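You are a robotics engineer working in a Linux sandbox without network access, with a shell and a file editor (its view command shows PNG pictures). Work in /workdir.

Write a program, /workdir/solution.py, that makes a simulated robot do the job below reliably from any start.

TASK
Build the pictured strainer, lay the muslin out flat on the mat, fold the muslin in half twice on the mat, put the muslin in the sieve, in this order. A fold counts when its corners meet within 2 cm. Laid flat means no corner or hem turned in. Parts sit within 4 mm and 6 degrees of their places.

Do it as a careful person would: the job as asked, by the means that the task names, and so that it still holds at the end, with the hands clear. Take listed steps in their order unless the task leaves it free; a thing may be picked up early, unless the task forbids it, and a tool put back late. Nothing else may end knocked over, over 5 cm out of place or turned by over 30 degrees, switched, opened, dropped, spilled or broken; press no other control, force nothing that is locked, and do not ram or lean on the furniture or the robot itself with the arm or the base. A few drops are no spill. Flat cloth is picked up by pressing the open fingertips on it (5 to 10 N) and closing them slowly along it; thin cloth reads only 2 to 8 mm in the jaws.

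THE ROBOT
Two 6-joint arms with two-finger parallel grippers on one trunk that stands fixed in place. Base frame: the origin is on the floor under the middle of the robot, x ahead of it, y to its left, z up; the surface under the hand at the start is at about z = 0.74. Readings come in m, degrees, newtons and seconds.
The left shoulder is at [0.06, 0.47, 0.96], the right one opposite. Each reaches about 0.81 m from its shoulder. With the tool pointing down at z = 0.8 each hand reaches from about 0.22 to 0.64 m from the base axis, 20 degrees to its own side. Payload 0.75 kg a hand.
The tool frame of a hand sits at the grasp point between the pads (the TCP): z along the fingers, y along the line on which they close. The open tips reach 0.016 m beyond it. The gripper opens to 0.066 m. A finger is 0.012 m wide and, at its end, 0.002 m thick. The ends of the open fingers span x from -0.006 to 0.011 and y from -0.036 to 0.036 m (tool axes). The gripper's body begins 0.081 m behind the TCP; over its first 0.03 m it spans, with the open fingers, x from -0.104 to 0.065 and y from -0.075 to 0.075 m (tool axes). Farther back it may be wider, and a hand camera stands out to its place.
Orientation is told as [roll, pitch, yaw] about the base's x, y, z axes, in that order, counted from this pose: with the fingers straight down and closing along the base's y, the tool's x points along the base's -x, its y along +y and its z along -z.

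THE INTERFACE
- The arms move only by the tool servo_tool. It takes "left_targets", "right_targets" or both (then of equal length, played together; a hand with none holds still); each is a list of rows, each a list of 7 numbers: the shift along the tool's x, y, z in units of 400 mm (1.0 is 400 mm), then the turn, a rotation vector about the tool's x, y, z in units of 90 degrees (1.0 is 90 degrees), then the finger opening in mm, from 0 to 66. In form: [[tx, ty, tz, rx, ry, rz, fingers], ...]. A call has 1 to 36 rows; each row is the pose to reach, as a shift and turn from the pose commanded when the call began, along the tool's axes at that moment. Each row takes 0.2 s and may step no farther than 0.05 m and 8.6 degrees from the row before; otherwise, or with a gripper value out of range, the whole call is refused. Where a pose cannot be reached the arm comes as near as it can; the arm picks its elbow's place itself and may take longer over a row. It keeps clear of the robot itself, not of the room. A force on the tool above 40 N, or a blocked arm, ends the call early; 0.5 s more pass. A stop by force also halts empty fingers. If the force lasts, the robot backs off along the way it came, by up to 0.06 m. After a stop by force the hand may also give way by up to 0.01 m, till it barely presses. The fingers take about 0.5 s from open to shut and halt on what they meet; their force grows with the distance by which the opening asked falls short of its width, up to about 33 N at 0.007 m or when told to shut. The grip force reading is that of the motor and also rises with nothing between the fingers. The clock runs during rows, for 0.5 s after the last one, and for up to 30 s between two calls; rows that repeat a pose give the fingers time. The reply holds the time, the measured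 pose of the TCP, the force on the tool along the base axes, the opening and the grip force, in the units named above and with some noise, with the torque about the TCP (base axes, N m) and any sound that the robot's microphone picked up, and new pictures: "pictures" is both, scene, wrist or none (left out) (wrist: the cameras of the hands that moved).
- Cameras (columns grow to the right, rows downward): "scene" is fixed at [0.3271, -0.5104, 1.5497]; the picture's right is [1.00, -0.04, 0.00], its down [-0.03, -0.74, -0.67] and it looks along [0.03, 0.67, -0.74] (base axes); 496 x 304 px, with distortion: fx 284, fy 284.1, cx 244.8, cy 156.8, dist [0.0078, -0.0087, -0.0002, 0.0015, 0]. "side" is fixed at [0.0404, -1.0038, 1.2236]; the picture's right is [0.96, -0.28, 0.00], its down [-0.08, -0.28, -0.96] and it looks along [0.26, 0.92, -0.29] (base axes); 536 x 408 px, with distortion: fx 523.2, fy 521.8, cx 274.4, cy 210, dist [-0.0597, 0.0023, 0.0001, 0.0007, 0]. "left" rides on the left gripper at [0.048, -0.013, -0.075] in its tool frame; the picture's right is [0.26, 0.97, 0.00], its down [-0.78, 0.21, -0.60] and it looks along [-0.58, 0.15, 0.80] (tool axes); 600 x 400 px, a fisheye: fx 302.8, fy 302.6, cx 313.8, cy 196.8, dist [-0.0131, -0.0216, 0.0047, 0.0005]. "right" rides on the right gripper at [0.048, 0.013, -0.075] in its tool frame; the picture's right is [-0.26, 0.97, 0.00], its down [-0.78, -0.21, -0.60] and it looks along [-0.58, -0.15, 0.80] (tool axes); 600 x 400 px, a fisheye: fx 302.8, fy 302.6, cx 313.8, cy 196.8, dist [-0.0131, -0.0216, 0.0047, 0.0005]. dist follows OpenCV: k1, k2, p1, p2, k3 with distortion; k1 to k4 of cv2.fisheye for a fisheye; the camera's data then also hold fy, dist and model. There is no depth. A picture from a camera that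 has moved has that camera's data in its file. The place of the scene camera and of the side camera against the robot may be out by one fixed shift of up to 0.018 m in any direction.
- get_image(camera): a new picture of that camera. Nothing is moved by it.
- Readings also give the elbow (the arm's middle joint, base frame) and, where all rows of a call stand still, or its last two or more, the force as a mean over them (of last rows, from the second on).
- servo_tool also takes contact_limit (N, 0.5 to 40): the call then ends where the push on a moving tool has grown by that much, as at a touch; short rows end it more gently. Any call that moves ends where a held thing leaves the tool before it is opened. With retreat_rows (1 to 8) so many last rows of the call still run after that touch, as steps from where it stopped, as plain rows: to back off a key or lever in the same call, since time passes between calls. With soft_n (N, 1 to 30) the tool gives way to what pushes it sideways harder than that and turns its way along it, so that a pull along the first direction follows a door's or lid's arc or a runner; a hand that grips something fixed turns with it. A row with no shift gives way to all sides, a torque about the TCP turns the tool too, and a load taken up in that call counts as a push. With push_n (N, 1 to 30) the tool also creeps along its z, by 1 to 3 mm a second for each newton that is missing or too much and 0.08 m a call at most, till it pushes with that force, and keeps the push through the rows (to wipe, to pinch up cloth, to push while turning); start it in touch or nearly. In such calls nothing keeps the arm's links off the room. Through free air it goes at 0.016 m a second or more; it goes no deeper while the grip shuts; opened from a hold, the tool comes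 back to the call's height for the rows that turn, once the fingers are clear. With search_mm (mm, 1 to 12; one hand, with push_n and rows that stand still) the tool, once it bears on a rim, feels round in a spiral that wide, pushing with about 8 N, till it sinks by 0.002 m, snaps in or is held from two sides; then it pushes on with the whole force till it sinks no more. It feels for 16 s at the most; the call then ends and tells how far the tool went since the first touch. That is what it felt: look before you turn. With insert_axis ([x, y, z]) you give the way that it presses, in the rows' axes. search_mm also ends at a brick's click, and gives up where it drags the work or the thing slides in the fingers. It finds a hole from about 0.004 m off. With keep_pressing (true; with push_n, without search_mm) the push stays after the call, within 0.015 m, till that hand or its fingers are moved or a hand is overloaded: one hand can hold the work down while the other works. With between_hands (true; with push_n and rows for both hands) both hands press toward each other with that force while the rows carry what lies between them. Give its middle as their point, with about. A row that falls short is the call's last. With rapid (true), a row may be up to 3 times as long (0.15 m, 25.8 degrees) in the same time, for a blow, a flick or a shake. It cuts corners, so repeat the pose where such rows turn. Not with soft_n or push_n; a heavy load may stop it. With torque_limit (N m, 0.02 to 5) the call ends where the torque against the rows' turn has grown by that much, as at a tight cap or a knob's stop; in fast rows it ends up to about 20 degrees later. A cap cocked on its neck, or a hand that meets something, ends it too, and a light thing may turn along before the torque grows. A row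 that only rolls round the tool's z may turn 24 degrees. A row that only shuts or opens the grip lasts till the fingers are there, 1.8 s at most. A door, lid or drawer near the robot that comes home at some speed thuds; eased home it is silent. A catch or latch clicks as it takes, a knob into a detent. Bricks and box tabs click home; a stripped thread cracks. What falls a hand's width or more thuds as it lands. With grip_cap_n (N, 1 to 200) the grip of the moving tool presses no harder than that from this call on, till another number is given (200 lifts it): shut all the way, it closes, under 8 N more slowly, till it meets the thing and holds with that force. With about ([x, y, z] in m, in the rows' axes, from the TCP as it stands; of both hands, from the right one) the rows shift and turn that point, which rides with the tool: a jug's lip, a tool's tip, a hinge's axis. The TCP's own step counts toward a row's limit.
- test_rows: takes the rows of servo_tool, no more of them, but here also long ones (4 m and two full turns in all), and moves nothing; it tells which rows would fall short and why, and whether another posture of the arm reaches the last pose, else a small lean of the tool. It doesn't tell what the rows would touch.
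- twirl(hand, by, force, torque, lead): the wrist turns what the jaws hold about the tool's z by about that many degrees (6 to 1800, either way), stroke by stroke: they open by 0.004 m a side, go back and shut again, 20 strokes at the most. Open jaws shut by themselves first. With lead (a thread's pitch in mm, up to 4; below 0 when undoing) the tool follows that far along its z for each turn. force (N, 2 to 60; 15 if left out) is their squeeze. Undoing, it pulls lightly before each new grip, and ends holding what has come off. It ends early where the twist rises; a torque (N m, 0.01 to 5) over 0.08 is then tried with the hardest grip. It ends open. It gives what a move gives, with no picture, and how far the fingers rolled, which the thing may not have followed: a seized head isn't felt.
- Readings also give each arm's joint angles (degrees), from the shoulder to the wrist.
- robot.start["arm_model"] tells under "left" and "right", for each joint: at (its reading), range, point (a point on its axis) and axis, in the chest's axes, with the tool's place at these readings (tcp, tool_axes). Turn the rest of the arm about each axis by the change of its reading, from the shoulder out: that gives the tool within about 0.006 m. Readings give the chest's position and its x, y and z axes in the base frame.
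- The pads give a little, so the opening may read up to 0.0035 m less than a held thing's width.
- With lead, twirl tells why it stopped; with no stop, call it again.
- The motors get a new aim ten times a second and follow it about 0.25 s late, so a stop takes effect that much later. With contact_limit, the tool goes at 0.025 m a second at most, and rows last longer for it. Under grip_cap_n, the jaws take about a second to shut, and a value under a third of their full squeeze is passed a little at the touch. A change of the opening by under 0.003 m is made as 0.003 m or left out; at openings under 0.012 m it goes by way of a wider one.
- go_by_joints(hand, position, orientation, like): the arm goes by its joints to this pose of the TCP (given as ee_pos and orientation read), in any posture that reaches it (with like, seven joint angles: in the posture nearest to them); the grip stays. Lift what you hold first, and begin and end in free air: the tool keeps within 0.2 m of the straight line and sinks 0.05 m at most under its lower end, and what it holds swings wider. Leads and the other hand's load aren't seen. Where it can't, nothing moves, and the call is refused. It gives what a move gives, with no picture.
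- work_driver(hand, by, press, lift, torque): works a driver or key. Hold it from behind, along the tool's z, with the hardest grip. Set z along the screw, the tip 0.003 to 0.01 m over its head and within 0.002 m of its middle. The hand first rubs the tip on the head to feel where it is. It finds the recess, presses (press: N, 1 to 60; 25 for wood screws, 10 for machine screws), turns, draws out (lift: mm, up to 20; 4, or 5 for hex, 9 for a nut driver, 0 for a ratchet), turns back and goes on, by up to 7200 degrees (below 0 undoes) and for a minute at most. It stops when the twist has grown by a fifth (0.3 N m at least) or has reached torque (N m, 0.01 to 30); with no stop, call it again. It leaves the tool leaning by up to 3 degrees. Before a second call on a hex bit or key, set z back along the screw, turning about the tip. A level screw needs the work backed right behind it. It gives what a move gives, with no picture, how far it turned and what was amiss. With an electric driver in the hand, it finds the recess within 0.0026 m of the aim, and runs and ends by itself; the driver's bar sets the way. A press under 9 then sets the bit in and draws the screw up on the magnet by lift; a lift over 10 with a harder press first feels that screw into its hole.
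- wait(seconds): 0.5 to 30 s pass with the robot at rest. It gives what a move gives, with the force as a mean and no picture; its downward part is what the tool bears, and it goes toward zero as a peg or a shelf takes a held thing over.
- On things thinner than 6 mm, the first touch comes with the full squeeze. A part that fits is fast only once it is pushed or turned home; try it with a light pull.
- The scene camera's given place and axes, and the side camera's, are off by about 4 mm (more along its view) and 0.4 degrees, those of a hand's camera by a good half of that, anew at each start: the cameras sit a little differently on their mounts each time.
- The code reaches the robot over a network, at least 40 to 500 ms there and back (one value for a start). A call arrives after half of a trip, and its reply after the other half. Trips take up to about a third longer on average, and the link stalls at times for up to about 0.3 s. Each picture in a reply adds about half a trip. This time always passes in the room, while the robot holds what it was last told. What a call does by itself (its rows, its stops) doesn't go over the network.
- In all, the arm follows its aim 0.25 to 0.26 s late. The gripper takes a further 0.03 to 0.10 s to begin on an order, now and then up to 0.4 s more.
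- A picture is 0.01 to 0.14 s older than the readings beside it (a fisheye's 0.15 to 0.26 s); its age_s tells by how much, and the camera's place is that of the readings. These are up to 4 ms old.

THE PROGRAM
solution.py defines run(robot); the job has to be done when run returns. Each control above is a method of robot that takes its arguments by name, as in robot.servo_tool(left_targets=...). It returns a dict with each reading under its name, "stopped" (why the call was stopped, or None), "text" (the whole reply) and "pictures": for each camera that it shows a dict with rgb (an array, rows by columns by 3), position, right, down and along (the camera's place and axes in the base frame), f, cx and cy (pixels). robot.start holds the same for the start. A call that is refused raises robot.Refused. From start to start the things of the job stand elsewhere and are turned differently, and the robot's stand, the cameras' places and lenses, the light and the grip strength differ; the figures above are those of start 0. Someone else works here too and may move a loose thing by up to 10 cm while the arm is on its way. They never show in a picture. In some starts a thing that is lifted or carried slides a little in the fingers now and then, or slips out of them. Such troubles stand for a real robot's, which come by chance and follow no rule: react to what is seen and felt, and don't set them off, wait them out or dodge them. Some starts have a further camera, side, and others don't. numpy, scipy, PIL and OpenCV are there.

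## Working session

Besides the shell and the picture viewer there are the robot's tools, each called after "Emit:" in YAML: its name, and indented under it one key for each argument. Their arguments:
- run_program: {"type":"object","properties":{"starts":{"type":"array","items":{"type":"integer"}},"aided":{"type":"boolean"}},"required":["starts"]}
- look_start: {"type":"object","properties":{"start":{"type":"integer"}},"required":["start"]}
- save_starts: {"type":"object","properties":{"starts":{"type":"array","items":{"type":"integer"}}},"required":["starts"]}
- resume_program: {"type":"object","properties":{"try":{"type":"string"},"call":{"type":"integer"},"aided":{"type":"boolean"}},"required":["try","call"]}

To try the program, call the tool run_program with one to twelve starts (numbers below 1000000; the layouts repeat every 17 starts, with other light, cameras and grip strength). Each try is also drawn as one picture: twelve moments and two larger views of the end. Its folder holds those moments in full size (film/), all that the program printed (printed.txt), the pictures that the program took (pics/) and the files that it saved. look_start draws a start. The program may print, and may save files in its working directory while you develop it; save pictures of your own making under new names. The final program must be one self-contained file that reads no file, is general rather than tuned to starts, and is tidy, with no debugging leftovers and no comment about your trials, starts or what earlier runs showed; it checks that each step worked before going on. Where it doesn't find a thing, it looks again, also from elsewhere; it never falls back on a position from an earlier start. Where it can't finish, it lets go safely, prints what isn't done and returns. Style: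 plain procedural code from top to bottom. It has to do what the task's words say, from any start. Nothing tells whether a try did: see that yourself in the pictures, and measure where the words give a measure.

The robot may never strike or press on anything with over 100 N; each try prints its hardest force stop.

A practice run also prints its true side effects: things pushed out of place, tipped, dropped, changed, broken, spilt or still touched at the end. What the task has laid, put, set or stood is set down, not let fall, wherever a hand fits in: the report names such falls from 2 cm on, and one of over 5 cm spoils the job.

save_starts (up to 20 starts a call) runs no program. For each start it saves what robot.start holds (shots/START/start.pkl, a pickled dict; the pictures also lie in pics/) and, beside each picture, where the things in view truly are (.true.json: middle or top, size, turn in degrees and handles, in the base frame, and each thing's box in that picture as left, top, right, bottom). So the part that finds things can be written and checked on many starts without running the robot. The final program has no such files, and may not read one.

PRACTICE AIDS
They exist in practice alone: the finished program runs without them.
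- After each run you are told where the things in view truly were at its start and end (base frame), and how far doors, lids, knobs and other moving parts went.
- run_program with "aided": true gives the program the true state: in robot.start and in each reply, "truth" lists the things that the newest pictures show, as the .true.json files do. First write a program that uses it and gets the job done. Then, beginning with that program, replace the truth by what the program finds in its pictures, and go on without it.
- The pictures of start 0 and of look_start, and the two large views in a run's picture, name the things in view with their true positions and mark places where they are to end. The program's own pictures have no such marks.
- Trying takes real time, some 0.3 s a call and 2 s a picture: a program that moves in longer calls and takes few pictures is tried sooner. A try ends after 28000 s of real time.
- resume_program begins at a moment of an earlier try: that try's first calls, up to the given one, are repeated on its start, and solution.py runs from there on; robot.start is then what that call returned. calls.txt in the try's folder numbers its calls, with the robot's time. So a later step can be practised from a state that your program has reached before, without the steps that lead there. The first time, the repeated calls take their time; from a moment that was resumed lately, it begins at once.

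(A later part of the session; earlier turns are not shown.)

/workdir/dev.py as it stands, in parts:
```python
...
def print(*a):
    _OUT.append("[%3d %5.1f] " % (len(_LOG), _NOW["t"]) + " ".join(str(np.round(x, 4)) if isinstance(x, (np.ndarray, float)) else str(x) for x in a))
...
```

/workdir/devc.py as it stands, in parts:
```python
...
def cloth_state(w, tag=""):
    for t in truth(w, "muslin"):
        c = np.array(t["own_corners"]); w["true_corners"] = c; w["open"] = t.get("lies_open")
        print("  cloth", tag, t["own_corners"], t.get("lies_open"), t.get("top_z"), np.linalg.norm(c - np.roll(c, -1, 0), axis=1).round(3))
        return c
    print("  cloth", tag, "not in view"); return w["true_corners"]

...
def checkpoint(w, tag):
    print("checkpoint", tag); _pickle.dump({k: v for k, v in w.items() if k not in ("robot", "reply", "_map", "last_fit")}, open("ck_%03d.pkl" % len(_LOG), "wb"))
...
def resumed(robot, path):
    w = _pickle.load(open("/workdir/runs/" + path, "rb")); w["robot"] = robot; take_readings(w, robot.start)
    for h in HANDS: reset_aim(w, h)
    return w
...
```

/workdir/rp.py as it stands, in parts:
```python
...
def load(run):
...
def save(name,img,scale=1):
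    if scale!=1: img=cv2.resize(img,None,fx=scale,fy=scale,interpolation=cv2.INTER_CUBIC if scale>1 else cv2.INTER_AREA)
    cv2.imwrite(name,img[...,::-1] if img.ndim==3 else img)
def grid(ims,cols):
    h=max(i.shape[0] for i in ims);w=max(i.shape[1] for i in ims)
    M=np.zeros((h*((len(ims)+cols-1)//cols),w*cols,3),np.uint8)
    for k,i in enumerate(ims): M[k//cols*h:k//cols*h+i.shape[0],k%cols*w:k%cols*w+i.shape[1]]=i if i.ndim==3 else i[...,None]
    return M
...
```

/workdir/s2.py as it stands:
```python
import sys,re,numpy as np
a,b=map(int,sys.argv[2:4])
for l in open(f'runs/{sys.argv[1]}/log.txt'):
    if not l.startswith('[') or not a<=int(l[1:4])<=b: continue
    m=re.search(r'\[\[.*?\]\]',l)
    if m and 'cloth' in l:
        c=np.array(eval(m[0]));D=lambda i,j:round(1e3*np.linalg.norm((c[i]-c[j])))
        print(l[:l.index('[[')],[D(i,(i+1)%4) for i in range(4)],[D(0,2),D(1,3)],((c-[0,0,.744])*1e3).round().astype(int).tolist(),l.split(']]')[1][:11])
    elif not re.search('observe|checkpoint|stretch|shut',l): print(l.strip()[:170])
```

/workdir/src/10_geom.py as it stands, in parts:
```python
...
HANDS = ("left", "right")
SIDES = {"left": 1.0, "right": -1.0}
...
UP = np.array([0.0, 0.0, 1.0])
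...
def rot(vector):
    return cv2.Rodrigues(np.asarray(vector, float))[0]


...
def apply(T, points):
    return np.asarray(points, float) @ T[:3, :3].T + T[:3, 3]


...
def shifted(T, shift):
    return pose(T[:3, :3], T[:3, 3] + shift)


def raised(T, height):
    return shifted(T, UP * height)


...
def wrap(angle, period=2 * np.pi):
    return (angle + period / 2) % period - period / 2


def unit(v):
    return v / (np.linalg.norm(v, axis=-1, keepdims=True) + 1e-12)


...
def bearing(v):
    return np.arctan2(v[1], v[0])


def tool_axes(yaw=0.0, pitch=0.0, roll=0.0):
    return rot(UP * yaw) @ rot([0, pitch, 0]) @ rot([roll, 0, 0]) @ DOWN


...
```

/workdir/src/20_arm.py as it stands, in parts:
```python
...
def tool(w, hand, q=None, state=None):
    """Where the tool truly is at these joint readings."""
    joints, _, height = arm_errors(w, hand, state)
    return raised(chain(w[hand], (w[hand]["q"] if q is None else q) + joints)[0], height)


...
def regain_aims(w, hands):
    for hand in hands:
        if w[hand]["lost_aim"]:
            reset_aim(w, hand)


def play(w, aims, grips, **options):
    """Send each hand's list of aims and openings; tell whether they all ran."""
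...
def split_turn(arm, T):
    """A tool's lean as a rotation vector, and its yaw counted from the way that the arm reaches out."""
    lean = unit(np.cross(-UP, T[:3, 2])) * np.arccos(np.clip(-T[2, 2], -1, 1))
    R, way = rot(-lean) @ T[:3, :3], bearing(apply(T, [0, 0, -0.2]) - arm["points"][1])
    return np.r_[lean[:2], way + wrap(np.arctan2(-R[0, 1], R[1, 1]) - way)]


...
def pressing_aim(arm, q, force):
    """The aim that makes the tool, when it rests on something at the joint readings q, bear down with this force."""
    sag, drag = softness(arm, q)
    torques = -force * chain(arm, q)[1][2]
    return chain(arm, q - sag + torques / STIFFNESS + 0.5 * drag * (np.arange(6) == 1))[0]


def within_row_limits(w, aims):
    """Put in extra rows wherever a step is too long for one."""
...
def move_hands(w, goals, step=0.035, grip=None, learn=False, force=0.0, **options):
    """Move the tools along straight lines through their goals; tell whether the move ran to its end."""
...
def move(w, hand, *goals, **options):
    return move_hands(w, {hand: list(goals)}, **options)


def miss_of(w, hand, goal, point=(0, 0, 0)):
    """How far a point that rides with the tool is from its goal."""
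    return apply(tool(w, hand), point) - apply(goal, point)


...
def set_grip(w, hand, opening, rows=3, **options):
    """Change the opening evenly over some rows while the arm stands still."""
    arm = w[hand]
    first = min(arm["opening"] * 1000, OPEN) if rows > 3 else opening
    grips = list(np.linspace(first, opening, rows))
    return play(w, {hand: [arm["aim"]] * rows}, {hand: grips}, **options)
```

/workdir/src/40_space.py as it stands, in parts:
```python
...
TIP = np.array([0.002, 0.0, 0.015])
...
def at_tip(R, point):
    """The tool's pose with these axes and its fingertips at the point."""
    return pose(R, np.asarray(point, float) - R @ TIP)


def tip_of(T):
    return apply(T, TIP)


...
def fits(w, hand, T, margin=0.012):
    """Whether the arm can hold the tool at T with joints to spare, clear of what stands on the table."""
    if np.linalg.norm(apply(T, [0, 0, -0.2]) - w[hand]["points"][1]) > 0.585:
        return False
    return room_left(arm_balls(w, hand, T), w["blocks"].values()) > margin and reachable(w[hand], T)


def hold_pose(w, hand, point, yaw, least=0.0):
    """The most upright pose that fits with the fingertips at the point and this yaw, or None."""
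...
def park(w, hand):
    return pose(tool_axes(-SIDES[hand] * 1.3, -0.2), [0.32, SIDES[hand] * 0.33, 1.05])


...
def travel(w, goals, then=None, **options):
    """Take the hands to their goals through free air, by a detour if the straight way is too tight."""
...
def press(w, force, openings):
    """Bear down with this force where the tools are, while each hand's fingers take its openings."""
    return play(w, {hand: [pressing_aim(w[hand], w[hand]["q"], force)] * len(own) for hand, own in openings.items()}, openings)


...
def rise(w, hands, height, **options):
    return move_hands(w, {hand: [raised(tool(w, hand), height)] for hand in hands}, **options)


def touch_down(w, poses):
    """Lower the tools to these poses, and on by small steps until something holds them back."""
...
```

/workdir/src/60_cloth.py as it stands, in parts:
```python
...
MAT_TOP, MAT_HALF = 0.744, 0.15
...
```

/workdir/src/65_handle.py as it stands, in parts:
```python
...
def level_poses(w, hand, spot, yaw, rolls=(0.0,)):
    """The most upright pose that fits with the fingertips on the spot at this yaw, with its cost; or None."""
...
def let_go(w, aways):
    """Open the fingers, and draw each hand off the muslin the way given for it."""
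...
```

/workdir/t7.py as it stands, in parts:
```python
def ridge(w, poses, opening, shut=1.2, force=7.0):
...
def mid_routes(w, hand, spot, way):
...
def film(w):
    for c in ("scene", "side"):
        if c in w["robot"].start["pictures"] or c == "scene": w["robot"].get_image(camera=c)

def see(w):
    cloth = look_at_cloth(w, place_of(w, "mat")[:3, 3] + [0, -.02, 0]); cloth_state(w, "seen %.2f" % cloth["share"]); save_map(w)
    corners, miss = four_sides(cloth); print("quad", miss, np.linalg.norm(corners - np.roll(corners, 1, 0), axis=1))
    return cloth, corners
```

Emit:
resume_program:
  try: "015_start3"
  call: 47
  aided: true

```text
start 3: the program ran to its end; ended at 231 s after 32 calls; force stops 0; side effects: none; picture: runs/017_start3/film.png
truly, at the start (base frame, m): strainer base middle [0.322, 0.379, 0.748], turned -101.0 degrees; drip dish middle [0.576, 0.545, 0.76], turned -90.0 degrees; catch can middle [0.494, 0.58, 0.774], turned -90.0 degrees; strainer post middle [0.51, 0.695, 0.81], turned -90.0 degrees; strainer post middle [0.51, 0.65, 0.81], turned -90.0 degrees; strainer post middle [0.57, 0.695, 0.81], turned -90.0 degrees; strainer post middle [0.57, 0.65, 0.81], turned -90.0 degrees; tin hopper middle [0.322, 0.697, 0.784], turned -91.0 degrees; sieve middle [0.553, 0.385, 0.757], turned -94.0 degrees; muslin middle [0.555, -0.253, 0.754], its own corners [[0.544, -0.183, 0.741], [0.49, -0.228, 0.741], [0.584, -0.291, 0.767], [0.629, -0.221, 0.741]], 22% lying open; mat top [0.428, 0.028, 0.744], turned -97.0 degrees; sieve top [0.553, 0.385, 0.744], turned -94.0 degrees; mat middle [0.428, 0.028, 0.742], turned -97.0 degrees; hopper board middle [0.322, 0.697, 0.772], turned -91.0 degrees; leg board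 middle [0.54, 0.61, 0.75], turned -90.0 degrees
truly, at the end (base frame, m): strainer base middle [0.322, 0.379, 0.748], turned -101.0 degrees; drip dish middle [0.576, 0.545, 0.76], turned -90.0 degrees; catch can middle [0.494, 0.58, 0.774], turned -90.0 degrees; strainer post middle [0.51, 0.695, 0.81], turned -90.0 degrees; strainer post middle [0.51, 0.65, 0.81], turned -90.0 degrees; strainer post middle [0.57, 0.695, 0.81], turned -90.0 degrees; strainer post middle [0.57, 0.65, 0.81], turned -90.0 degrees; tin hopper middle [0.322, 0.697, 0.784], turned -91.0 degrees; sieve middle [0.553, 0.385, 0.757], turned -94.0 degrees; muslin middle [0.435, 0.035, 0.757], its own corners [[0.388, 0.064, 0.745], [0.398, 0.071, 0.745], [0.428, 0.133, 0.754], [0.485, 0.018, 0.747]], 27% lying open; mat top [0.428, 0.028, 0.744], turned -97.0 degrees; sieve top [0.553, 0.385, 0.744], turned -94.0 degrees; mat middle [0.428, 0.028, 0.742], turned -97.0 degrees
wall 249 cpu 2 [ 32 231.1] quad 0.0153 [0.1996 0.0986 0.114  0.1099]
```

Emit:
resume_program:
  try: "015_start3"
  call: 47
  aided: true

```text
start 3: the program ran to its end; ended at 225 s after 34 calls; force stops 0; side effects: none; picture: runs/018_start3/film.png
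truly, at the start (base frame, m): strainer base middle [0.322, 0.379, 0.748], turned -101.0 degrees; drip dish middle [0.576, 0.545, 0.76], turned -90.0 degrees; catch can middle [0.494, 0.58, 0.774], turned -90.0 degrees; strainer post middle [0.51, 0.695, 0.81], turned -90.0 degrees; strainer post middle [0.51, 0.65, 0.81], turned -90.0 degrees; strainer post middle [0.57, 0.695, 0.81], turned -90.0 degrees; strainer post middle [0.57, 0.65, 0.81], turned -90.0 degrees; tin hopper middle [0.322, 0.697, 0.784], turned -91.0 degrees; sieve middle [0.553, 0.385, 0.757], turned -94.0 degrees; muslin middle [0.555, -0.253, 0.754], its own corners [[0.544, -0.183, 0.741], [0.49, -0.228, 0.741], [0.584, -0.291, 0.767], [0.629, -0.221, 0.741]], 22% lying open; mat top [0.428, 0.028, 0.744], turned -97.0 degrees; sieve top [0.553, 0.385, 0.744], turned -94.0 degrees; mat middle [0.428, 0.028, 0.742], turned -97.0 degrees; hopper board middle [0.322, 0.697, 0.772], turned -91.0 degrees; leg board middle [0.54, 0.61, 0.75], turned -90.0 degrees
truly, at the end (base frame, m): strainer base middle [0.322, 0.379, 0.748], turned -101.0 degrees; drip dish middle [0.576, 0.545, 0.76], turned -90.0 degrees; catch can middle [0.494, 0.58, 0.774], turned -90.0 degrees; strainer post middle [0.51, 0.695, 0.81], turned -90.0 degrees; strainer post middle [0.51, 0.65, 0.81], turned -90.0 degrees; strainer post middle [0.57, 0.695, 0.81], turned -90.0 degrees; strainer post middle [0.57, 0.65, 0.81], turned -90.0 degrees; tin hopper middle [0.322, 0.697, 0.784], turned -91.0 degrees; sieve middle [0.553, 0.385, 0.757], turned -94.0 degrees; muslin middle [0.393, 0.002, 0.753], its own corners [[0.385, 0.072, 0.745], [0.353, 0.076, 0.745], [0.388, 0.07, 0.75], [0.372, 0.048, 0.748]], 23%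 lying open; mat top [0.428, 0.028, 0.744], turned -97.0 degrees; sieve top [0.553, 0.385, 0.744], turned -94.0 degrees; mat middle [0.428, 0.028, 0.742], turned -97.0 degrees
wall 392 cpu 2 [ 34 224.6] quad 0.0104 [0.1191 0.1407 0.0905 0.1224]
```

```bash
cd /workdir; python3 s2.py 017_start3 0 99;  python3 s2.py 018_start3 0 99
```

```text
[  2 140.9] variant 0 1798303263.7695
[  3 142.6]   cloth seen 1.01  [238, 238, 227, 240] [337, 329] [[285, -88, 3], [347, 142, 1], [577, 80, 1], [519, -139, 0]]  0.96 0.756
[  3 142.6] quad 0.0079 [0.2444 0.2481 0.2346 0.2418]
[  3 142.6] plan 1.2306 [ 0.9689 -0.2475 -0.    ] ['left', 'right']
[  6 155.6] down ('left', np.float64(-0.3), np.float64(2.9)) ('right', np.float64(3.6), np.float64(5.9))
[  7 157.2] down ('left', np.float64(3.7), np.float64(4.5))
[  8 158.3] pressed left [ 1.703  -1.1153 -3.5838] [ 3.8 -3.6 11.4] [ 0. -0. 76.]
[  8 158.3] pressed right [ 0.8712 -0.1229  0.3794] [ 4.4  3.  10.7] [   0.   -0. -104.]
[  9 164.7]   cloth shut  [242, 215, 230, 215] [323, 315] [[299, -95, 2], [359, 139, 1], [567, 85, 6], [510, -138, 1]]  0.88 0.757
[ 10 167.0] lifted [0.0015, 0.0015] [33.1, 32.7]
[ 11 170.6]   cloth hanging  [234, 5, 230, 7] [235, 228] [[261, -78, 19], [328, 146, 28], [330, 147, 24], [267, -74, 20]]  0.08 0.888
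[ 13 175.3]   cloth down  [237, 4, 239, 13] [236, 240] [[338, -97, 15], [407, 129, 1], [403, 129, 1], [341, -102, 3]]  0.48 0.764
[ 16 179.6]   cloth let go  [237, 4, 239, 14] [236, 240] [[338, -97, 15], [407, 129, 1], [403, 129, 1], [341, -102, 2]]  0.5 0.759 
[ 18 189.4]   cloth seen 0.53  [237, 4, 239, 14] [236, 240] [[338, -97, 15], [407, 129, 1], [403, 129, 1], [341, -102, 2]]  0.5 0.759 
[ 18 189.4] quad 0.0057 [0.2423 0.1239 0.2462 0.1252]
[ 18 189.4] plan 0.2998 [-0.2693 -0.9631  0.    ] ['left']
[ 21 201.4] down ('left', np.float64(0.0), np.float64(1.6))
[ 22 203.1] down ('left', np.float64(4.1), np.float64(1.0))
[ 23 204.1] pressed left [ 1.0077 -0.3447 -3.2746] [-1.8  0.4  5.6] [ -3. -10. -16.]
[ 24 210.9]   cloth shut  [156, 28, 237, 60] [184, 210] [[332, -42, 1], [393, 102, 1], [403, 128, 6], [341, -101, 4]]  0.44 0.774
[ 25 213.0] lifted [0.002] [32.9]
[ 26 216.7]   cloth hanging  [62, 67, 124, 136] [41, 178] [[407, 135, 50], [429, 192, 37], [411, 134, 9], [462, 21, 1]]  0.18 0.893
[ 28 221.3]   cloth down  [17, 68, 129, 108] [81, 102] [[388, 64, 1], [399, 72, 12], [429, 133, 9], [485, 17, 3]]  0.25 0.793
[ 31 225.8]   cloth let go  [12, 69, 129, 107] [80, 102] [[388, 64, 1], [398, 71, 1], [428, 133, 10], [485, 18, 3]]  0.27 0.79 
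[ 32 231.1]   cloth seen 0.26  [12, 69, 129, 107] [80, 102] [[388, 64, 1], [398, 71, 1], [428, 133, 10], [485, 18, 3]]  0.27 0.79 
[ 32 231.1] quad 0.0153 [0.1996 0.0986 0.114  0.1099]
[  2 141.0] variant 1 1798303569.2301
[  3 142.6]   cloth seen 1.01  [238, 238, 227, 240] [337, 329] [[285, -88, 3], [347, 142, 1], [577, 80, 1], [519, -139, 0]]  0.96 0.756
[  3 142.6] quad 0.0073 [0.2445 0.2481 0.2342 0.2422]
[  3 142.6] plan 1.23 [ 0.9694 -0.2453 -0.    ] ['left', 'right']
[  6 155.7] down ('left', np.float64(1.7), np.float64(-0.5)) ('right', np.float64(3.6), np.float64(7.5))
[  7 157.6] down ('left', np.float64(3.9), np.float64(5.3))
[  8 158.6] pressed left [ 1.196  -0.1176 -3.3591] [ 3.2 -3.2 11.5] [ 0. -0. 76.]
[  8 158.6] pressed right [1.1215 0.9518 0.3694] [ 4.1  2.8 11.3] [   0.   -0. -104.]
[  9 160.3] stopped: stopped in row 2 (right hand): the held thing left the tool; the commanded pose is now the measured one
[  9 160.3]   cloth shut  [238, 236, 229, 228] [334, 325] [[290, -90, 2], [349, 141, 1], [577, 80, 1], [512, -140, 1]]  0.94 0.757
[ 10 162.4] lifted [0.0, 0.0018] [26.4, 32.5]
[ 13 167.4]   cloth hanging  [192, 183, 178, 9] [186, 188] [[252, -83, 21], [342, 85, 1], [437, -71, 1], [261, -83, 22]]  0.29 0.885
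[ 15 172.1]   cloth down  [197, 179, 104, 13] [108, 185] [[339, -115, 6], [342, 82, 1], [437, -70, 1], [338, -103, 1]]  0.33 0.789
[ 18 176.4]   cloth let go  [197, 180, 104, 14] [107, 185] [[339, -115, 7], [342, 82, 1], [436, -71, 1], [337, -103, 1]]  0.33 0.791
[ 20 186.3]   cloth seen 0.34  [197, 180, 104, 14] [107, 185] [[339, -115, 7], [342, 82, 1], [436, -71, 1], [337, -103, 1]]  0.33 0.791
[ 20 186.3] quad 0.018 [0.2009 0.1475 0.2341 0.0475]
[ 20 186.3] plan 0.1841 [-0.1109 -0.9938  0.    ] ['left']
[ 23 199.0] down ('left', np.float64(0.3), np.float64(2.5))
[ 24 200.6] down ('left', np.float64(4.0), np.float64(5.5))
[ 25 201.7] pressed left [ 2.1744 -2.1876 -3.173 ] [ 0.6 -0.2  7.9] [-1. -5. -6.]
[ 26 203.9]   cloth shut  [170, 167, 91, 16] [100, 156] [[342, -95, 6], [354, 75, 1], [438, -69, 1], [348, -81, 2]]  0.26 0.782
[ 27 206.0] lifted [0.0031] [33.0]
[ 28 209.9]   cloth hanging  [55, 45, 24, 28] [18, 44] [[388, 140, 35], [361, 187, 45], [393, 156, 42], [379, 150, 60]]  0.12 0.899
[ 30 214.5]   cloth down  [32, 36, 28, 28] [7, 35] [[385, 72, 1], [354, 78, 1], [389, 70, 7], [372, 48, 5]]  0.21 0.782
[ 33 218.8]   cloth let go  [32, 36, 27, 27] [6, 34] [[385, 72, 1], [353, 76, 1], [388, 70, 6], [372, 48, 4]]  0.23 0.772
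[ 34 224.6]   cloth seen 0.23  [32, 36, 27, 27] [6, 34] [[385, 72, 1], [353, 76, 1], [388, 70, 6], [372, 48, 4]]  0.23 0.772
[ 34 224.6] quad 0.0104 [0.1191 0.1407 0.0905 0.1224]
```

```bash
cd /workdir && cat >> t7.py <<'E'

def second_fold(w, corners, closed_way, lift=.05, along=.58, hand="left"):
    corners = np.c_[corners, np.full(4, MAT_TOP + .001)]
    k = max(range(4), key=lambda k: (corners[k] + corners[k - 3]) @ closed_way)
    a, b, c, d = np.roll(corners, -k, 0)
    m1, m2 = (a + b) / 2, (c + d) / 2
    way = unit(np.cross(UP, m2 - m1)); way *= -np.sign(way[1]) * SIDES[hand]
    route = min(mid_routes(w, hand, m1 + (m2 - m1) * along, way), key=lambda r: r[0])[1]
    first = level_poses(w, hand, m1 + unit(m2 - m1) * .016, split_turn(w[hand], route[0])[2])[1]
    travel(w, {h: park(w, h) for h in HANDS if h != hand})
    ridge(w, {hand: first}, 50.)
    move(w, hand, raised(first, lift), step=.012); cloth_state(w, "tent"); film(w)
    set_grip(w, hand, 20.)
    move(w, hand, raised(first, lift - .005), raised(route[0], .02), step=.012, grip=60.); cloth_state(w, "walked"); film(w)
    touch_down(w, {hand: route[0]})
    press(w, 7, {hand: [36, 13, 1.2]}); print("shut", w[hand]["opening"]); cloth_state(w, "shut")
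    move(w, hand, raised(route[0], .025), step=.012, grip=1.2); print("lifted", w[hand]["opening"]); regain_aims(w, [hand])
    move(w, hand, *route[1:3], step=.025); cloth_state(w, "hanging"); film(w)
    move(w, hand, *route[3:], step=.018); cloth_state(w, "down"); film(w)
    let_go(w, {hand: way}); cloth_state(w, "let go")
E
cat > t8.py <<'E'

def run(robot):
    w = resumed(robot, "017_start3/ck_016.pkl")
    cloth, corners = see(w)
    second_fold(w, corners, np.array([1., 0, 0]))
    checkpoint(w, 2)
    see(w)
E
ls runs/017_start3/; head -3 runs/017_start3/calls.txt; sed -n 58,72p runs/017_start3/calls.txt; ./mk t7.py t8.py
```

```text
calls.txt
ck_016.pkl
ck_031.pkl
film
film.png
log.pkl
log.txt
map_003.png
map_018.png
map_032.png
pics
printed.txt
solution.py
1 1.3 s go_by_joints
2 2.2 s go_by_joints
3 4.9 s servo_tool
58 170.6 s servo_tool
59 170.7 s get_image
60 175.3 s servo_tool
61 175.4 s get_image
62 176.9 s servo_tool
63 179.6 s servo_tool
64 187.5 s servo_tool
65 189.4 s servo_tool
66 193.7 s servo_tool
67 199.4 s servo_tool
68 201.4 s servo_tool
69 203.1 s servo_tool
70 204.1 s servo_tool
71 210.9 s servo_tool
72 213.0 s servo_tool
```

Emit:
resume_program:
  try: "017_start3"
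  call: 65
  aided: true

```text
start 3: the program ran to its end; ended at 255 s after 26 calls; force stops 0; side effects: none; picture: runs/019_start3/film.png
truly, at the start (base frame, m): strainer base middle [0.322, 0.379, 0.748], turned -101.0 degrees; drip dish middle [0.576, 0.545, 0.76], turned -90.0 degrees; catch can middle [0.494, 0.58, 0.774], turned -90.0 degrees; strainer post middle [0.51, 0.695, 0.81], turned -90.0 degrees; strainer post middle [0.51, 0.65, 0.81], turned -90.0 degrees; strainer post middle [0.57, 0.695, 0.81], turned -90.0 degrees; strainer post middle [0.57, 0.65, 0.81], turned -90.0 degrees; tin hopper middle [0.322, 0.697, 0.784], turned -91.0 degrees; sieve middle [0.553, 0.385, 0.757], turned -94.0 degrees; muslin middle [0.555, -0.253, 0.754], its own corners [[0.544, -0.183, 0.741], [0.49, -0.228, 0.741], [0.584, -0.291, 0.767], [0.629, -0.221, 0.741]], 22% lying open; mat top [0.428, 0.028, 0.744], turned -97.0 degrees; sieve top [0.553, 0.385, 0.744], turned -94.0 degrees; mat middle [0.428, 0.028, 0.742], turned -97.0 degrees; hopper board middle [0.322, 0.697, 0.772], turned -91.0 degrees; leg board middle [0.54, 0.61, 0.75], turned -90.0 degrees
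truly, at the end (base frame, m): strainer base middle [0.322, 0.379, 0.748], turned -101.0 degrees; drip dish middle [0.576, 0.545, 0.76], turned -90.0 degrees; catch can middle [0.494, 0.58, 0.774], turned -90.0 degrees; strainer post middle [0.51, 0.695, 0.81], turned -90.0 degrees; strainer post middle [0.51, 0.65, 0.81], turned -90.0 degrees; strainer post middle [0.57, 0.695, 0.81], turned -90.0 degrees; strainer post middle [0.57, 0.65, 0.81], turned -90.0 degrees; tin hopper middle [0.322, 0.697, 0.784], turned -91.0 degrees; sieve middle [0.553, 0.385, 0.757], turned -94.0 degrees; muslin middle [0.428, 0.006, 0.756], its own corners [[0.396, 0.041, 0.745], [0.388, 0.06, 0.745], [0.413, 0.106, 0.755], [0.408, 0.057, 0.745]], 25% lying open; mat top [0.428, 0.028, 0.744], turned -97.0 degrees; sieve top [0.553, 0.385, 0.744], turned -94.0 degrees; mat middle [0.428, 0.028, 0.742], turned -97.0 degrees
wall 297 cpu 1 [ 26 254.9] quad 0.008 [0.1449 0.1185 0.1356 0.0946]
```

```bash
cd /workdir; python3 s2.py 019_start3 0 99; ls runs/019_start3/pics | tail -22 | grep png | tr '\n' ' '
```

```text
[  3 193.0]   cloth seen 0.53  [237, 4, 239, 14] [236, 240] [[338, -97, 15], [407, 129, 1], [403, 129, 1], [341, -102, 2]]  0.5 0.759 
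[  3 193.0] quad 0.0056 [0.2416 0.1241 0.2464 0.1254]
[  6 205.3] down ('left', np.float64(0.7), np.float64(-1.4))
[  7 207.0] down ('left', np.float64(4.4), np.float64(5.7))
[  8 208.0] pressed left [ 1.1658 -0.9093 -2.774 ] [-0.1 -0.2  9.2] [ -5. -19. -16.]
[  9 214.7]   cloth shut  [210, 15, 238, 17] [223, 226] [[359, -89, 6], [418, 113, 2], [413, 127, 5], [350, -103, 5]]  0.41 0.788
[ 10 216.7] lifted [0.0022] [6.6]
[ 11 218.8]   cloth tent  [202, 12, 226, 16] [212, 216] [[377, -88, 6], [424, 108, 2], [421, 119, 4], [369, -101, 1]]  0.38 0.81 
[ 14 223.2]   cloth walked  [221, 7, 226, 15] [228, 220] [[373, -103, 16], [424, 112, 2], [422, 119, 2], [370, -101, 1]]  0.39 0.783
[ 16 225.8] down ('left', np.float64(0.7), np.float64(-0.6))
[ 17 227.5] down ('left', np.float64(3.9), np.float64(3.3))
[ 18 234.8]   cloth shut  [167, 37, 204, 13] [203, 168] [[357, -75, 12], [405, 85, 1], [421, 118, 7], [363, -78, 1]]  0.34 0.781
[ 19 236.9] lifted 0.0035
[ 20 240.6]   cloth hanging  [42, 51, 53, 20] [64, 23] [[431, 139, 48], [431, 181, 53], [433, 184, 2], [428, 159, 49]]  0.1 0.9 [0
[ 22 245.0]   cloth down  [20, 52, 50, 18] [66, 18] [[399, 41, 2], [390, 59, 1], [412, 105, 11], [408, 56, 1]]  0.23 0.785
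[ 25 249.5]   cloth let go  [21, 53, 50, 20] [68, 20] [[396, 41, 1], [388, 60, 1], [413, 106, 11], [408, 57, 1]]  0.25 0.787
[ 26 254.9]   cloth seen 0.25  [21, 53, 50, 20] [68, 20] [[396, 41, 1], [388, 60, 1], [413, 106, 11], [408, 57, 1]]  0.25 0.787
[ 26 254.9] quad 0.008 [0.1449 0.1185 0.1356 0.0946]
090_left.png 090_right.png 093_left.png 093_right.png 104_scene.png 107_scene.png 114_scene.png 116_scene.png 119_left.png 119_right.png 
```

```bash
cd /workdir && cat > z2.py <<'E'
exec(open('rp.py').read())
ims=[]
for run in sys.argv[1:]:
    s,L=load(run)
    for n,k,r in L:
        if n=='get_image' and k['camera'] in('scene','side'):
            p=r['pictures'][k['camera']];d=np.array([.41,.02,.79])-p['position'];u=(p['cx']+p['f']*(d@p['right'])/(d@p['along']),p['cy']+p['f']*(d@p['down'])/(d@p['along']))
            sz=int(.17*p['f']/np.linalg.norm(d));im=cv2.resize(cv2.getRectSubPix(p['rgb'],(2*sz,2*sz),tuple(map(float,u))),(300,300),interpolation=cv2.INTER_CUBIC);ims.append((255*(im/255.)**1.8).astype(np.uint8))
    ims.append(cv2.resize(cv2.imread(sorted(glob.glob(f'runs/{run}*/map_*'))[-1])[...,::-1],(358,300))[:,:300])
save('v/a.png',grid(ims,5))
E
python3 z2.py 019 017
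```

```text
(no output)
```

View /workdir/v/a.png

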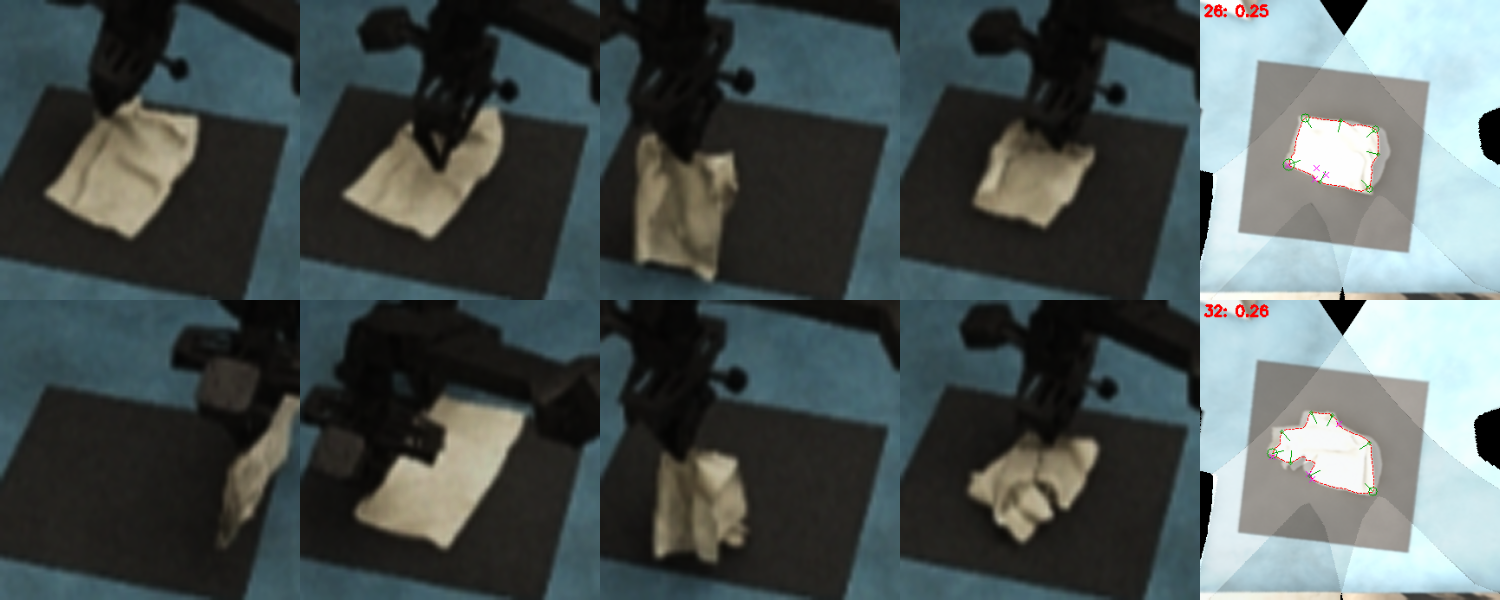

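```bash
cd /workdir && cat >> t7.py <<'E'

def scoop(w, poses, ways, opening, force=7., shut=1.2):
    """inner finger stands still"""
    touch_down(w, poses)
    press(w, force, {hand: [opening] for hand in poses})
    aims = {}
    grips = list(np.arange(opening - 4, 11, -4.)) + [shut] * 3
    for h in poses:
        base = pressing_aim(w[h], w[h]["q"], force)
        aims[h] = [shifted(base, ways[h] * (opening - g + 4) / 2000) for g in grips[1:] + [shut]]
    play(w, aims, dict.fromkeys(poses, grips))
    for h, T in poses.items(): print("scooped", h, w[h]["opening"], miss_of(w, h, T, TIP) * 1e3, w[h]["force"])
    cloth_state(w, "shut")
    move_hands(w, {h: [raised(tool(w, h), .025)] for h in poses}, step=.012, grip=shut); print("lifted", [w[h]["opening"] for h in poses]); regain_aims(w, poses)
E
cat > t8.py <<'E'

def run(robot):
    w = resumed(robot, "017_start3/ck_016.pkl"); hand = "left"
    cloth, corners = see(w)
    corners = np.c_[corners, np.full(4, MAT_TOP + .001)]
    k = max(range(4), key=lambda k: (corners[k] + corners[k - 3])[0]); a, b, c, d = np.roll(corners, -k, 0)
    m1, m2 = (a + b) / 2, (c + d) / 2; u = unit(m2 - m1); yaw = bearing(-u)
    travel(w, {"right": park(w, "right")})
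    spot = m1 + (m2 - m1) * .7
    for force, pitch in ((14, 0), (25, 0), (8, -.45), (20, -.45)):
        T = raised(at_tip(tool_axes(yaw, pitch), spot), 0.006 * abs(np.sin(pitch)))
        travel(w, {hand: raised(T, .03)}, grip=60.); touch_down(w, {hand: T})
        press(w, force, {hand: [60]}); press(w, force, {hand: [36]}); print(force, pitch, w[hand]["opening"], w[hand]["force"]); cloth_state(w, "half")
        press(w, force, {hand: [60]}); cloth_state(w, "open"); rise(w, [hand], .02)
    film(w)
    T = at_tip(tool_axes(yaw - np.pi / 2, 0, 0), m2 - u * .012); sg = np.sign(T[:3, 1] @ u)
    T = at_tip(rot(np.cross(UP, u) * .05) @ T[:3, :3], m2 - u * .012)
    print("outer finger lower by", (apply(T, [0, -sg * .02, 0]) - apply(T, [0, sg * .02, 0]))[2])
    travel(w, {hand: raised(T, .05)}, {hand: [raised(T, .014)]}, grip=40., learn=True)
    scoop(w, {hand: T}, {hand: -u}, 40.)
    way = unit(np.cross(UP, u)); way *= -np.sign(way[1]); yaw = split_turn(w[hand], T)[2]
    spot = m2 - u * .03; end = spot + way * .055
    route = [hold_pose(w, hand, p, yaw) for p in [spot + UP * .11] + [end - way * a + UP * h for a, h in ((.19, .14), (.14, .105), (.045, .04), (0, .008))]]
    move(w, hand, *route[:2], step=.025); cloth_state(w, "hanging"); film(w)
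    move(w, hand, *route[2:], step=.018); cloth_state(w, "down"); film(w)
    let_go(w, {hand: way}); cloth_state(w, "let go")
    see(w)
E
./mk t7.py t8.py
```

```text
(no output)
```

Emit:
resume_program:
  try: "017_start3"
  call: 65
  aided: true

```text
start 3: the program ran to its end; ended at 219 s after 15 calls; force stops 0; side effects: muslin is still touched; picture: runs/020_start3/film.png
truly, at the start (base frame, m): strainer base middle [0.322, 0.379, 0.748], turned -101.0 degrees; drip dish middle [0.576, 0.545, 0.76], turned -90.0 degrees; catch can middle [0.494, 0.58, 0.774], turned -90.0 degrees; strainer post middle [0.51, 0.695, 0.81], turned -90.0 degrees; strainer post middle [0.51, 0.65, 0.81], turned -90.0 degrees; strainer post middle [0.57, 0.695, 0.81], turned -90.0 degrees; strainer post middle [0.57, 0.65, 0.81], turned -90.0 degrees; tin hopper middle [0.322, 0.697, 0.784], turned -91.0 degrees; sieve middle [0.553, 0.385, 0.757], turned -94.0 degrees; muslin middle [0.555, -0.253, 0.754], its own corners [[0.544, -0.183, 0.741], [0.49, -0.228, 0.741], [0.584, -0.291, 0.767], [0.629, -0.221, 0.741]], 22% lying open; mat top [0.428, 0.028, 0.744], turned -97.0 degrees; sieve top [0.553, 0.385, 0.744], turned -94.0 degrees; mat middle [0.428, 0.028, 0.742], turned -97.0 degrees; hopper board middle [0.322, 0.697, 0.772], turned -91.0 degrees; leg board middle [0.54, 0.61, 0.75], turned -90.0 degrees
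truly, at the end (base frame, m): strainer base middle [0.322, 0.379, 0.748], turned -101.0 degrees; drip dish middle [0.576, 0.545, 0.76], turned -90.0 degrees; catch can middle [0.494, 0.58, 0.774], turned -90.0 degrees; strainer post middle [0.51, 0.695, 0.81], turned -90.0 degrees; strainer post middle [0.51, 0.65, 0.81], turned -90.0 degrees; strainer post middle [0.57, 0.695, 0.81], turned -90.0 degrees; strainer post middle [0.57, 0.65, 0.81], turned -90.0 degrees; tin hopper middle [0.322, 0.697, 0.784], turned -91.0 degrees; sieve middle [0.553, 0.385, 0.757], turned -94.0 degrees; muslin middle [0.424, 0.001, 0.747], its own corners [[0.331, -0.078, 0.746], [0.407, 0.13, 0.746], [0.404, 0.129, 0.745], [0.341, -0.101, 0.748]], 50% lying open; mat top [0.428, 0.028, 0.744], turned -97.0 degrees; sieve top [0.553, 0.385, 0.744], turned -94.0 degrees; mat middle [0.428, 0.028, 0.742], turned -97.0 degrees
*{**options, "pictures": shown})
  File "solution.py", line 1522, in call
    try: r = getattr(s.r, name)(**k)
             ~~~~~~~~~~~~~~~~~~^^^^^
    return self._answer()
           ~~~~~~~~~~~~^^
Refused: row 1 steps farther than a row can; nothing moved

wall 104 cpu 1 ^
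Refused: row 1 steps farther than a row can; nothing moved
```

```bash
cd /workdir; python3 s2.py 020_start3 0 99 | grep -v "down ("; python3 z2.py 020
```

```text
[  3 192.9]   cloth seen 0.53  [237, 4, 239, 14] [236, 240] [[338, -97, 15], [407, 129, 1], [403, 129, 1], [341, -102, 2]]  0.5 0.759 
[  3 192.9] quad 0.006 [0.2424 0.125  0.2476 0.1252]
[  9 209.5] 14 0 0.035 [ 1.2 -2.  19. ]
[  9 209.5]   cloth half  [207, 12, 237, 26] [218, 227] [[330, -77, 2], [397, 119, 1], [403, 128, 5], [341, -101, 4]]  0.48 0.764
[ 10 210.3]   cloth open  [221, 3, 238, 26] [219, 240] [[330, -77, 2], [407, 130, 1], [404, 129, 1], [341, -101, 4]]  0.5 0.761 
[ 15 218.3] REFUSED servo_tool row 1 steps farther than a row can; nothing moved
```

View /workdir/v/a.png

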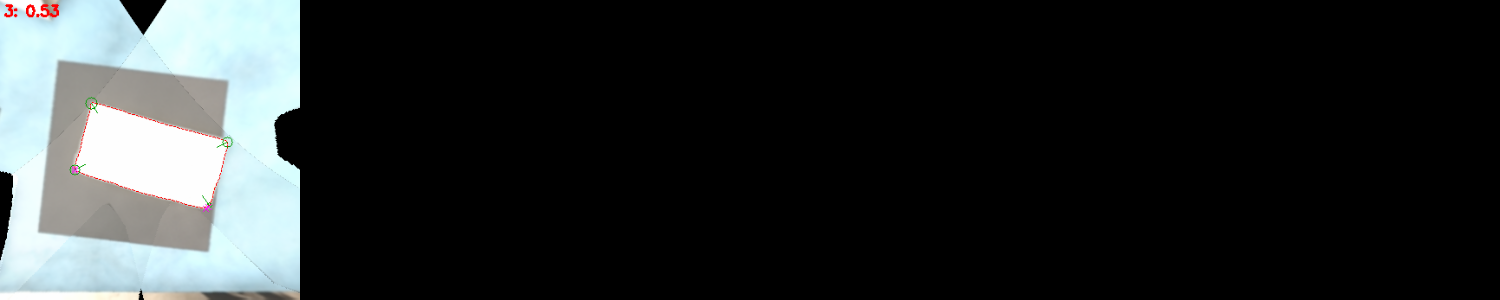

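```bash
cd /workdir && python3 - <<'E'
exec(open('rp.py').read())
s,L=load('020')
for i,(n,k,r) in enumerate(L):
    if i>=6 and 'left_targets' in k: print(i+1,len(k['left_targets']),np.array(k['left_targets'][0])*[400,400,400,90,90,90,1],r.get('left_ee_pos'),r.get('left_wrist_force'),r.get('stopped'))
E
```

```text
7 5 [ 3.9481  3.7504 15.2467 -0.8423  0.9415 -0.1515 60.    ] [0.4046, -0.0041, 0.7597] [0.1, 1.7, 3.9] None
8 1 [12.3631 10.4354 27.1913 -2.0972  2.5519 -0.146  60.    ] [0.4047, -0.0038, 0.7592] [6.6, -7.6, 16.6] None
9 1 [ 0.0084  0.3329  0.4818 -0.1003 -0.1031 -0.0964 36.    ] [0.4046, -0.0025, 0.7591] [1.2, -2.0, 19.0] None
10 1 [ 0.4664  1.1865  0.001  -0.2909 -0.0049 -0.0016 60.    ] [0.4069, 0.0005, 0.7589] [2.7, -0.8, 18.5] None
11 6 [ -8.7347  -4.6799 -24.0023   1.5687  -1.9727  -0.0221  60.    ] [0.4066, -0.0005, 0.7774] [3.0, -3.8, -0.4] None
12 5 [ -3.4795  -5.7582 -14.6407   0.9387  -1.0551   0.2038  60.    ] [0.404, -0.0048, 0.7929] [-0.5, -0.3, -0.3] None
13 11 [ 3.7416  2.6938 16.013  -0.8221  1.0868 -0.0662 60.    ] [0.4031, -0.0033, 0.7597] [0.7, -1.4, 0.7] None
14 5 [ 2.8453  1.6458 12.679  -0.5074  0.6659  0.053  60.    ] [0.4042, -0.0049, 0.7595] [4.1, -6.9, 5.0] None
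15 1 [21.9016 17.1948 46.1671 -3.4598  4.4985 -0.1997 60.    ] None None None
```

```bash
cd /workdir && python3 - <<'E'
s=open('src/40_space.py').read()
s=s.replace('''    return play(w, {hand: [pressing_aim(w[hand], w[hand]["q"], force)] * len(own) for hand, own in openings.items()}, openings)
''','''    aims = within_row_limits(w, {hand: [pressing_aim(w[hand], w[hand]["q"], force)] * len(own) for hand, own in openings.items()})
    return play(w, aims, {hand: [own[0]] * (len(aims[hand]) - len(own)) + own for hand, own in openings.items()})
''')
open('src/40_space.py','w').write(s)
E
sed -i 's/((14, 0), (25, 0), (8, -.45), (20, -.45))/((14, -.45),)/' t8.py; ./mk t7.py t8.py
```

```text
(no output)
```

Emit:
resume_program:
  try: "017_start3"
  call: 65
  aided: true

```text
start 3: the program ran to its end; ended at 248 s after 25 calls; force stops 0; side effects: none; picture: runs/021_start3/film.png
truly, at the start (base frame, m): strainer base middle [0.322, 0.379, 0.748], turned -101.0 degrees; drip dish middle [0.576, 0.545, 0.76], turned -90.0 degrees; catch can middle [0.494, 0.58, 0.774], turned -90.0 degrees; strainer post middle [0.51, 0.695, 0.81], turned -90.0 degrees; strainer post middle [0.51, 0.65, 0.81], turned -90.0 degrees; strainer post middle [0.57, 0.695, 0.81], turned -90.0 degrees; strainer post middle [0.57, 0.65, 0.81], turned -90.0 degrees; tin hopper middle [0.322, 0.697, 0.784], turned -91.0 degrees; sieve middle [0.553, 0.385, 0.757], turned -94.0 degrees; muslin middle [0.555, -0.253, 0.754], its own corners [[0.544, -0.183, 0.741], [0.49, -0.228, 0.741], [0.584, -0.291, 0.767], [0.629, -0.221, 0.741]], 22% lying open; mat top [0.428, 0.028, 0.744], turned -97.0 degrees; sieve top [0.553, 0.385, 0.744], turned -94.0 degrees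; mat middle [0.428, 0.028, 0.742], turned -97.0 degrees; hopper board middle [0.322, 0.697, 0.772], turned -91.0 degrees; leg board middle [0.54, 0.61, 0.75], turned -90.0 degrees
truly, at the end (base frame, m): strainer base middle [0.322, 0.379, 0.748], turned -101.0 degrees; drip dish middle [0.576, 0.545, 0.76], turned -90.0 degrees; catch can middle [0.494, 0.58, 0.774], turned -90.0 degrees; strainer post middle [0.51, 0.695, 0.81], turned -90.0 degrees; strainer post middle [0.51, 0.65, 0.81], turned -90.0 degrees; strainer post middle [0.57, 0.695, 0.81], turned -90.0 degrees; strainer post middle [0.57, 0.65, 0.81], turned -90.0 degrees; tin hopper middle [0.322, 0.697, 0.784], turned -91.0 degrees; sieve middle [0.553, 0.385, 0.757], turned -94.0 degrees; muslin middle [0.402, 0.013, 0.753], its own corners [[0.321, 0.013, 0.745], [0.378, 0.06, 0.747], [0.412, 0.037, 0.751], [0.339, 0.025, 0.748]], 27% lying open; mat top [0.428, 0.028, 0.744], turned -97.0 degrees; sieve top [0.553, 0.385, 0.744], turned -94.0 degrees; mat middle [0.428, 0.028, 0.742], turned -97.0 degrees
wall 242 cpu 1 [ 25 247.7] quad 0.0124 [0.147  0.0945 0.1327 0.1388]
```

```bash
cd /workdir; python3 s2.py 021_start3 0 99 | grep -v "down ("; python3 z2.py 021
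```

```text
[  3 192.9]   cloth seen 0.53  [237, 4, 239, 14] [236, 240] [[338, -97, 15], [407, 129, 1], [403, 129, 1], [341, -102, 2]]  0.5 0.759 
[  3 192.9] quad 0.0057 [0.2418 0.1243 0.2474 0.1257]
[  9 209.5] 14 -0.45 0.0356 [ 1.5 -4.7 16.8]
[  9 209.5]   cloth half  [207, 12, 238, 27] [219, 227] [[329, -77, 3], [397, 119, 1], [403, 129, 5], [341, -101, 4]]  0.49 0.762
[ 10 210.8]   cloth open  [215, 4, 238, 27] [219, 235] [[329, -77, 2], [401, 126, 1], [404, 129, 1], [341, -101, 4]]  0.49 0.759
[ 12 212.5] outer finger lower by 0.002
[ 17 229.2] scooped left 0.0029 [15.4373 -4.0129 -3.925 ] [-7.26  7.97  9.35]
[ 17 229.2]   cloth shut  [193, 1, 210, 24] [194, 209] [[328, -68, 4], [389, 115, 1], [390, 116, 1], [340, -88, 1]]  0.44 0.764
[ 18 231.2] lifted [0.0026]
[ 19 234.7]   cloth hanging  [45, 20, 62, 13] [61, 49] [[387, 159, 75], [416, 124, 75], [415, 106, 66], [388, 162, 62]]  0.19 0.902
[ 21 239.3]   cloth down  [73, 39, 70, 23] [91, 51] [[321, 13, 1], [378, 59, 3], [409, 35, 6], [340, 25, 5]]  0.27 0.772
[ 24 243.8]   cloth let go  [74, 41, 74, 22] [94, 52] [[321, 13, 1], [378, 60, 3], [412, 37, 7], [339, 25, 4]]  0.27 0.772
[ 25 247.7]   cloth seen 0.27  [74, 41, 74, 22] [94, 52] [[321, 13, 1], [378, 60, 3], [412, 37, 7], [339, 25, 4]]  0.27 0.772
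[ 25 247.7] quad 0.0124 [0.147  0.0945 0.1327 0.1388]
```

View /workdir/v/a.png

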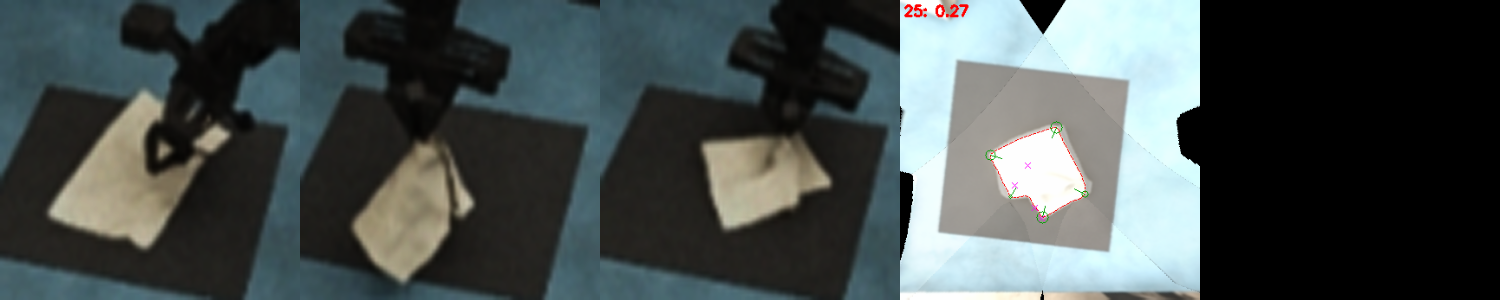

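```bash
cd /workdir && cat >> t7.py <<'E'

def turn_over(w, corners, hand="left", opening=28., tab=.021, share=.58, rise_=.75, roll=.5):
    corners = np.c_[corners, np.full(4, MAT_TOP + .001)]
    k = max(range(4), key=lambda k: SIDES[hand] * (corners[k] + corners[k - 3])[1]); a, b, c, d = np.roll(corners, -k, 0)
    if a[0] < b[0]: a, b, c, d = b, a, d, c
    start, goal = a + (b - a) * share, d + (c - d) * share
    way = unit(goal - start); axis = np.cross(UP, way); yaw = wrap(bearing(way) + np.pi / 2, np.pi)
    travel(w, {h: park(w, h) for h in HANDS if h != hand})
    T = level_poses(w, hand, start + way * (tab - opening / 2000), yaw)[1]
    T = at_tip(rot(-axis * .06) @ T[:3, :3], tip_of(T)); sg = np.sign(T[:3, 1] @ way)
    print("outer lower by", (apply(T, [0, sg * .014, 0]) - apply(T, [0, -sg * .014, 0]))[2], np.degrees(split_turn(w[hand], T)))
    travel(w, {hand: raised(T, .06)}, {hand: [raised(T, .014)]}, grip=opening, learn=True)
    scoop(w, {hand: T}, {hand: way}, opening)
    reach = np.linalg.norm(goal - start) / 2 - tab; mid = (start + goal) / 2; arc = []
    for t in np.linspace(.6, np.pi, 7):
        p = mid - (reach if t < 1.6 else reach + .003) * np.cos(t) * way + UP * (.010 + rise_ * reach * np.sin(t))
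        for r in np.arange(roll * min(t / 2.2, 1), -.6, -.05):
            Q = at_tip(rot(axis * r) @ T[:3, :3], p)
            if fits(w, hand, Q, .005): break
        arc.append(Q)
    print("lean at end", np.degrees(split_turn(w[hand], arc[-1])), arc[-1][:3, 2] @ way)
    move(w, hand, *arc[:4], step=.015); cloth_state(w, "top"); film(w)
    move(w, hand, *arc[4:], step=.012); cloth_state(w, "down"); film(w)
    set_grip(w, hand, 16.); cloth_state(w, "opened")
    move(w, hand, shifted(arc[-1], way * .028 - UP * .002), shifted(arc[-1], way * .035 + UP * .06), step=.012); cloth_state(w, "let go"); film(w)
E
cat > t8.py <<'E'

def run(robot):
    w = resumed(robot, "017_start3/ck_016.pkl")
    cloth, corners = see(w)
    turn_over(w, corners, "right")
    checkpoint(w, 2)
    see(w)
E
./mk t7.py t8.py
```

```text
(no output)
```

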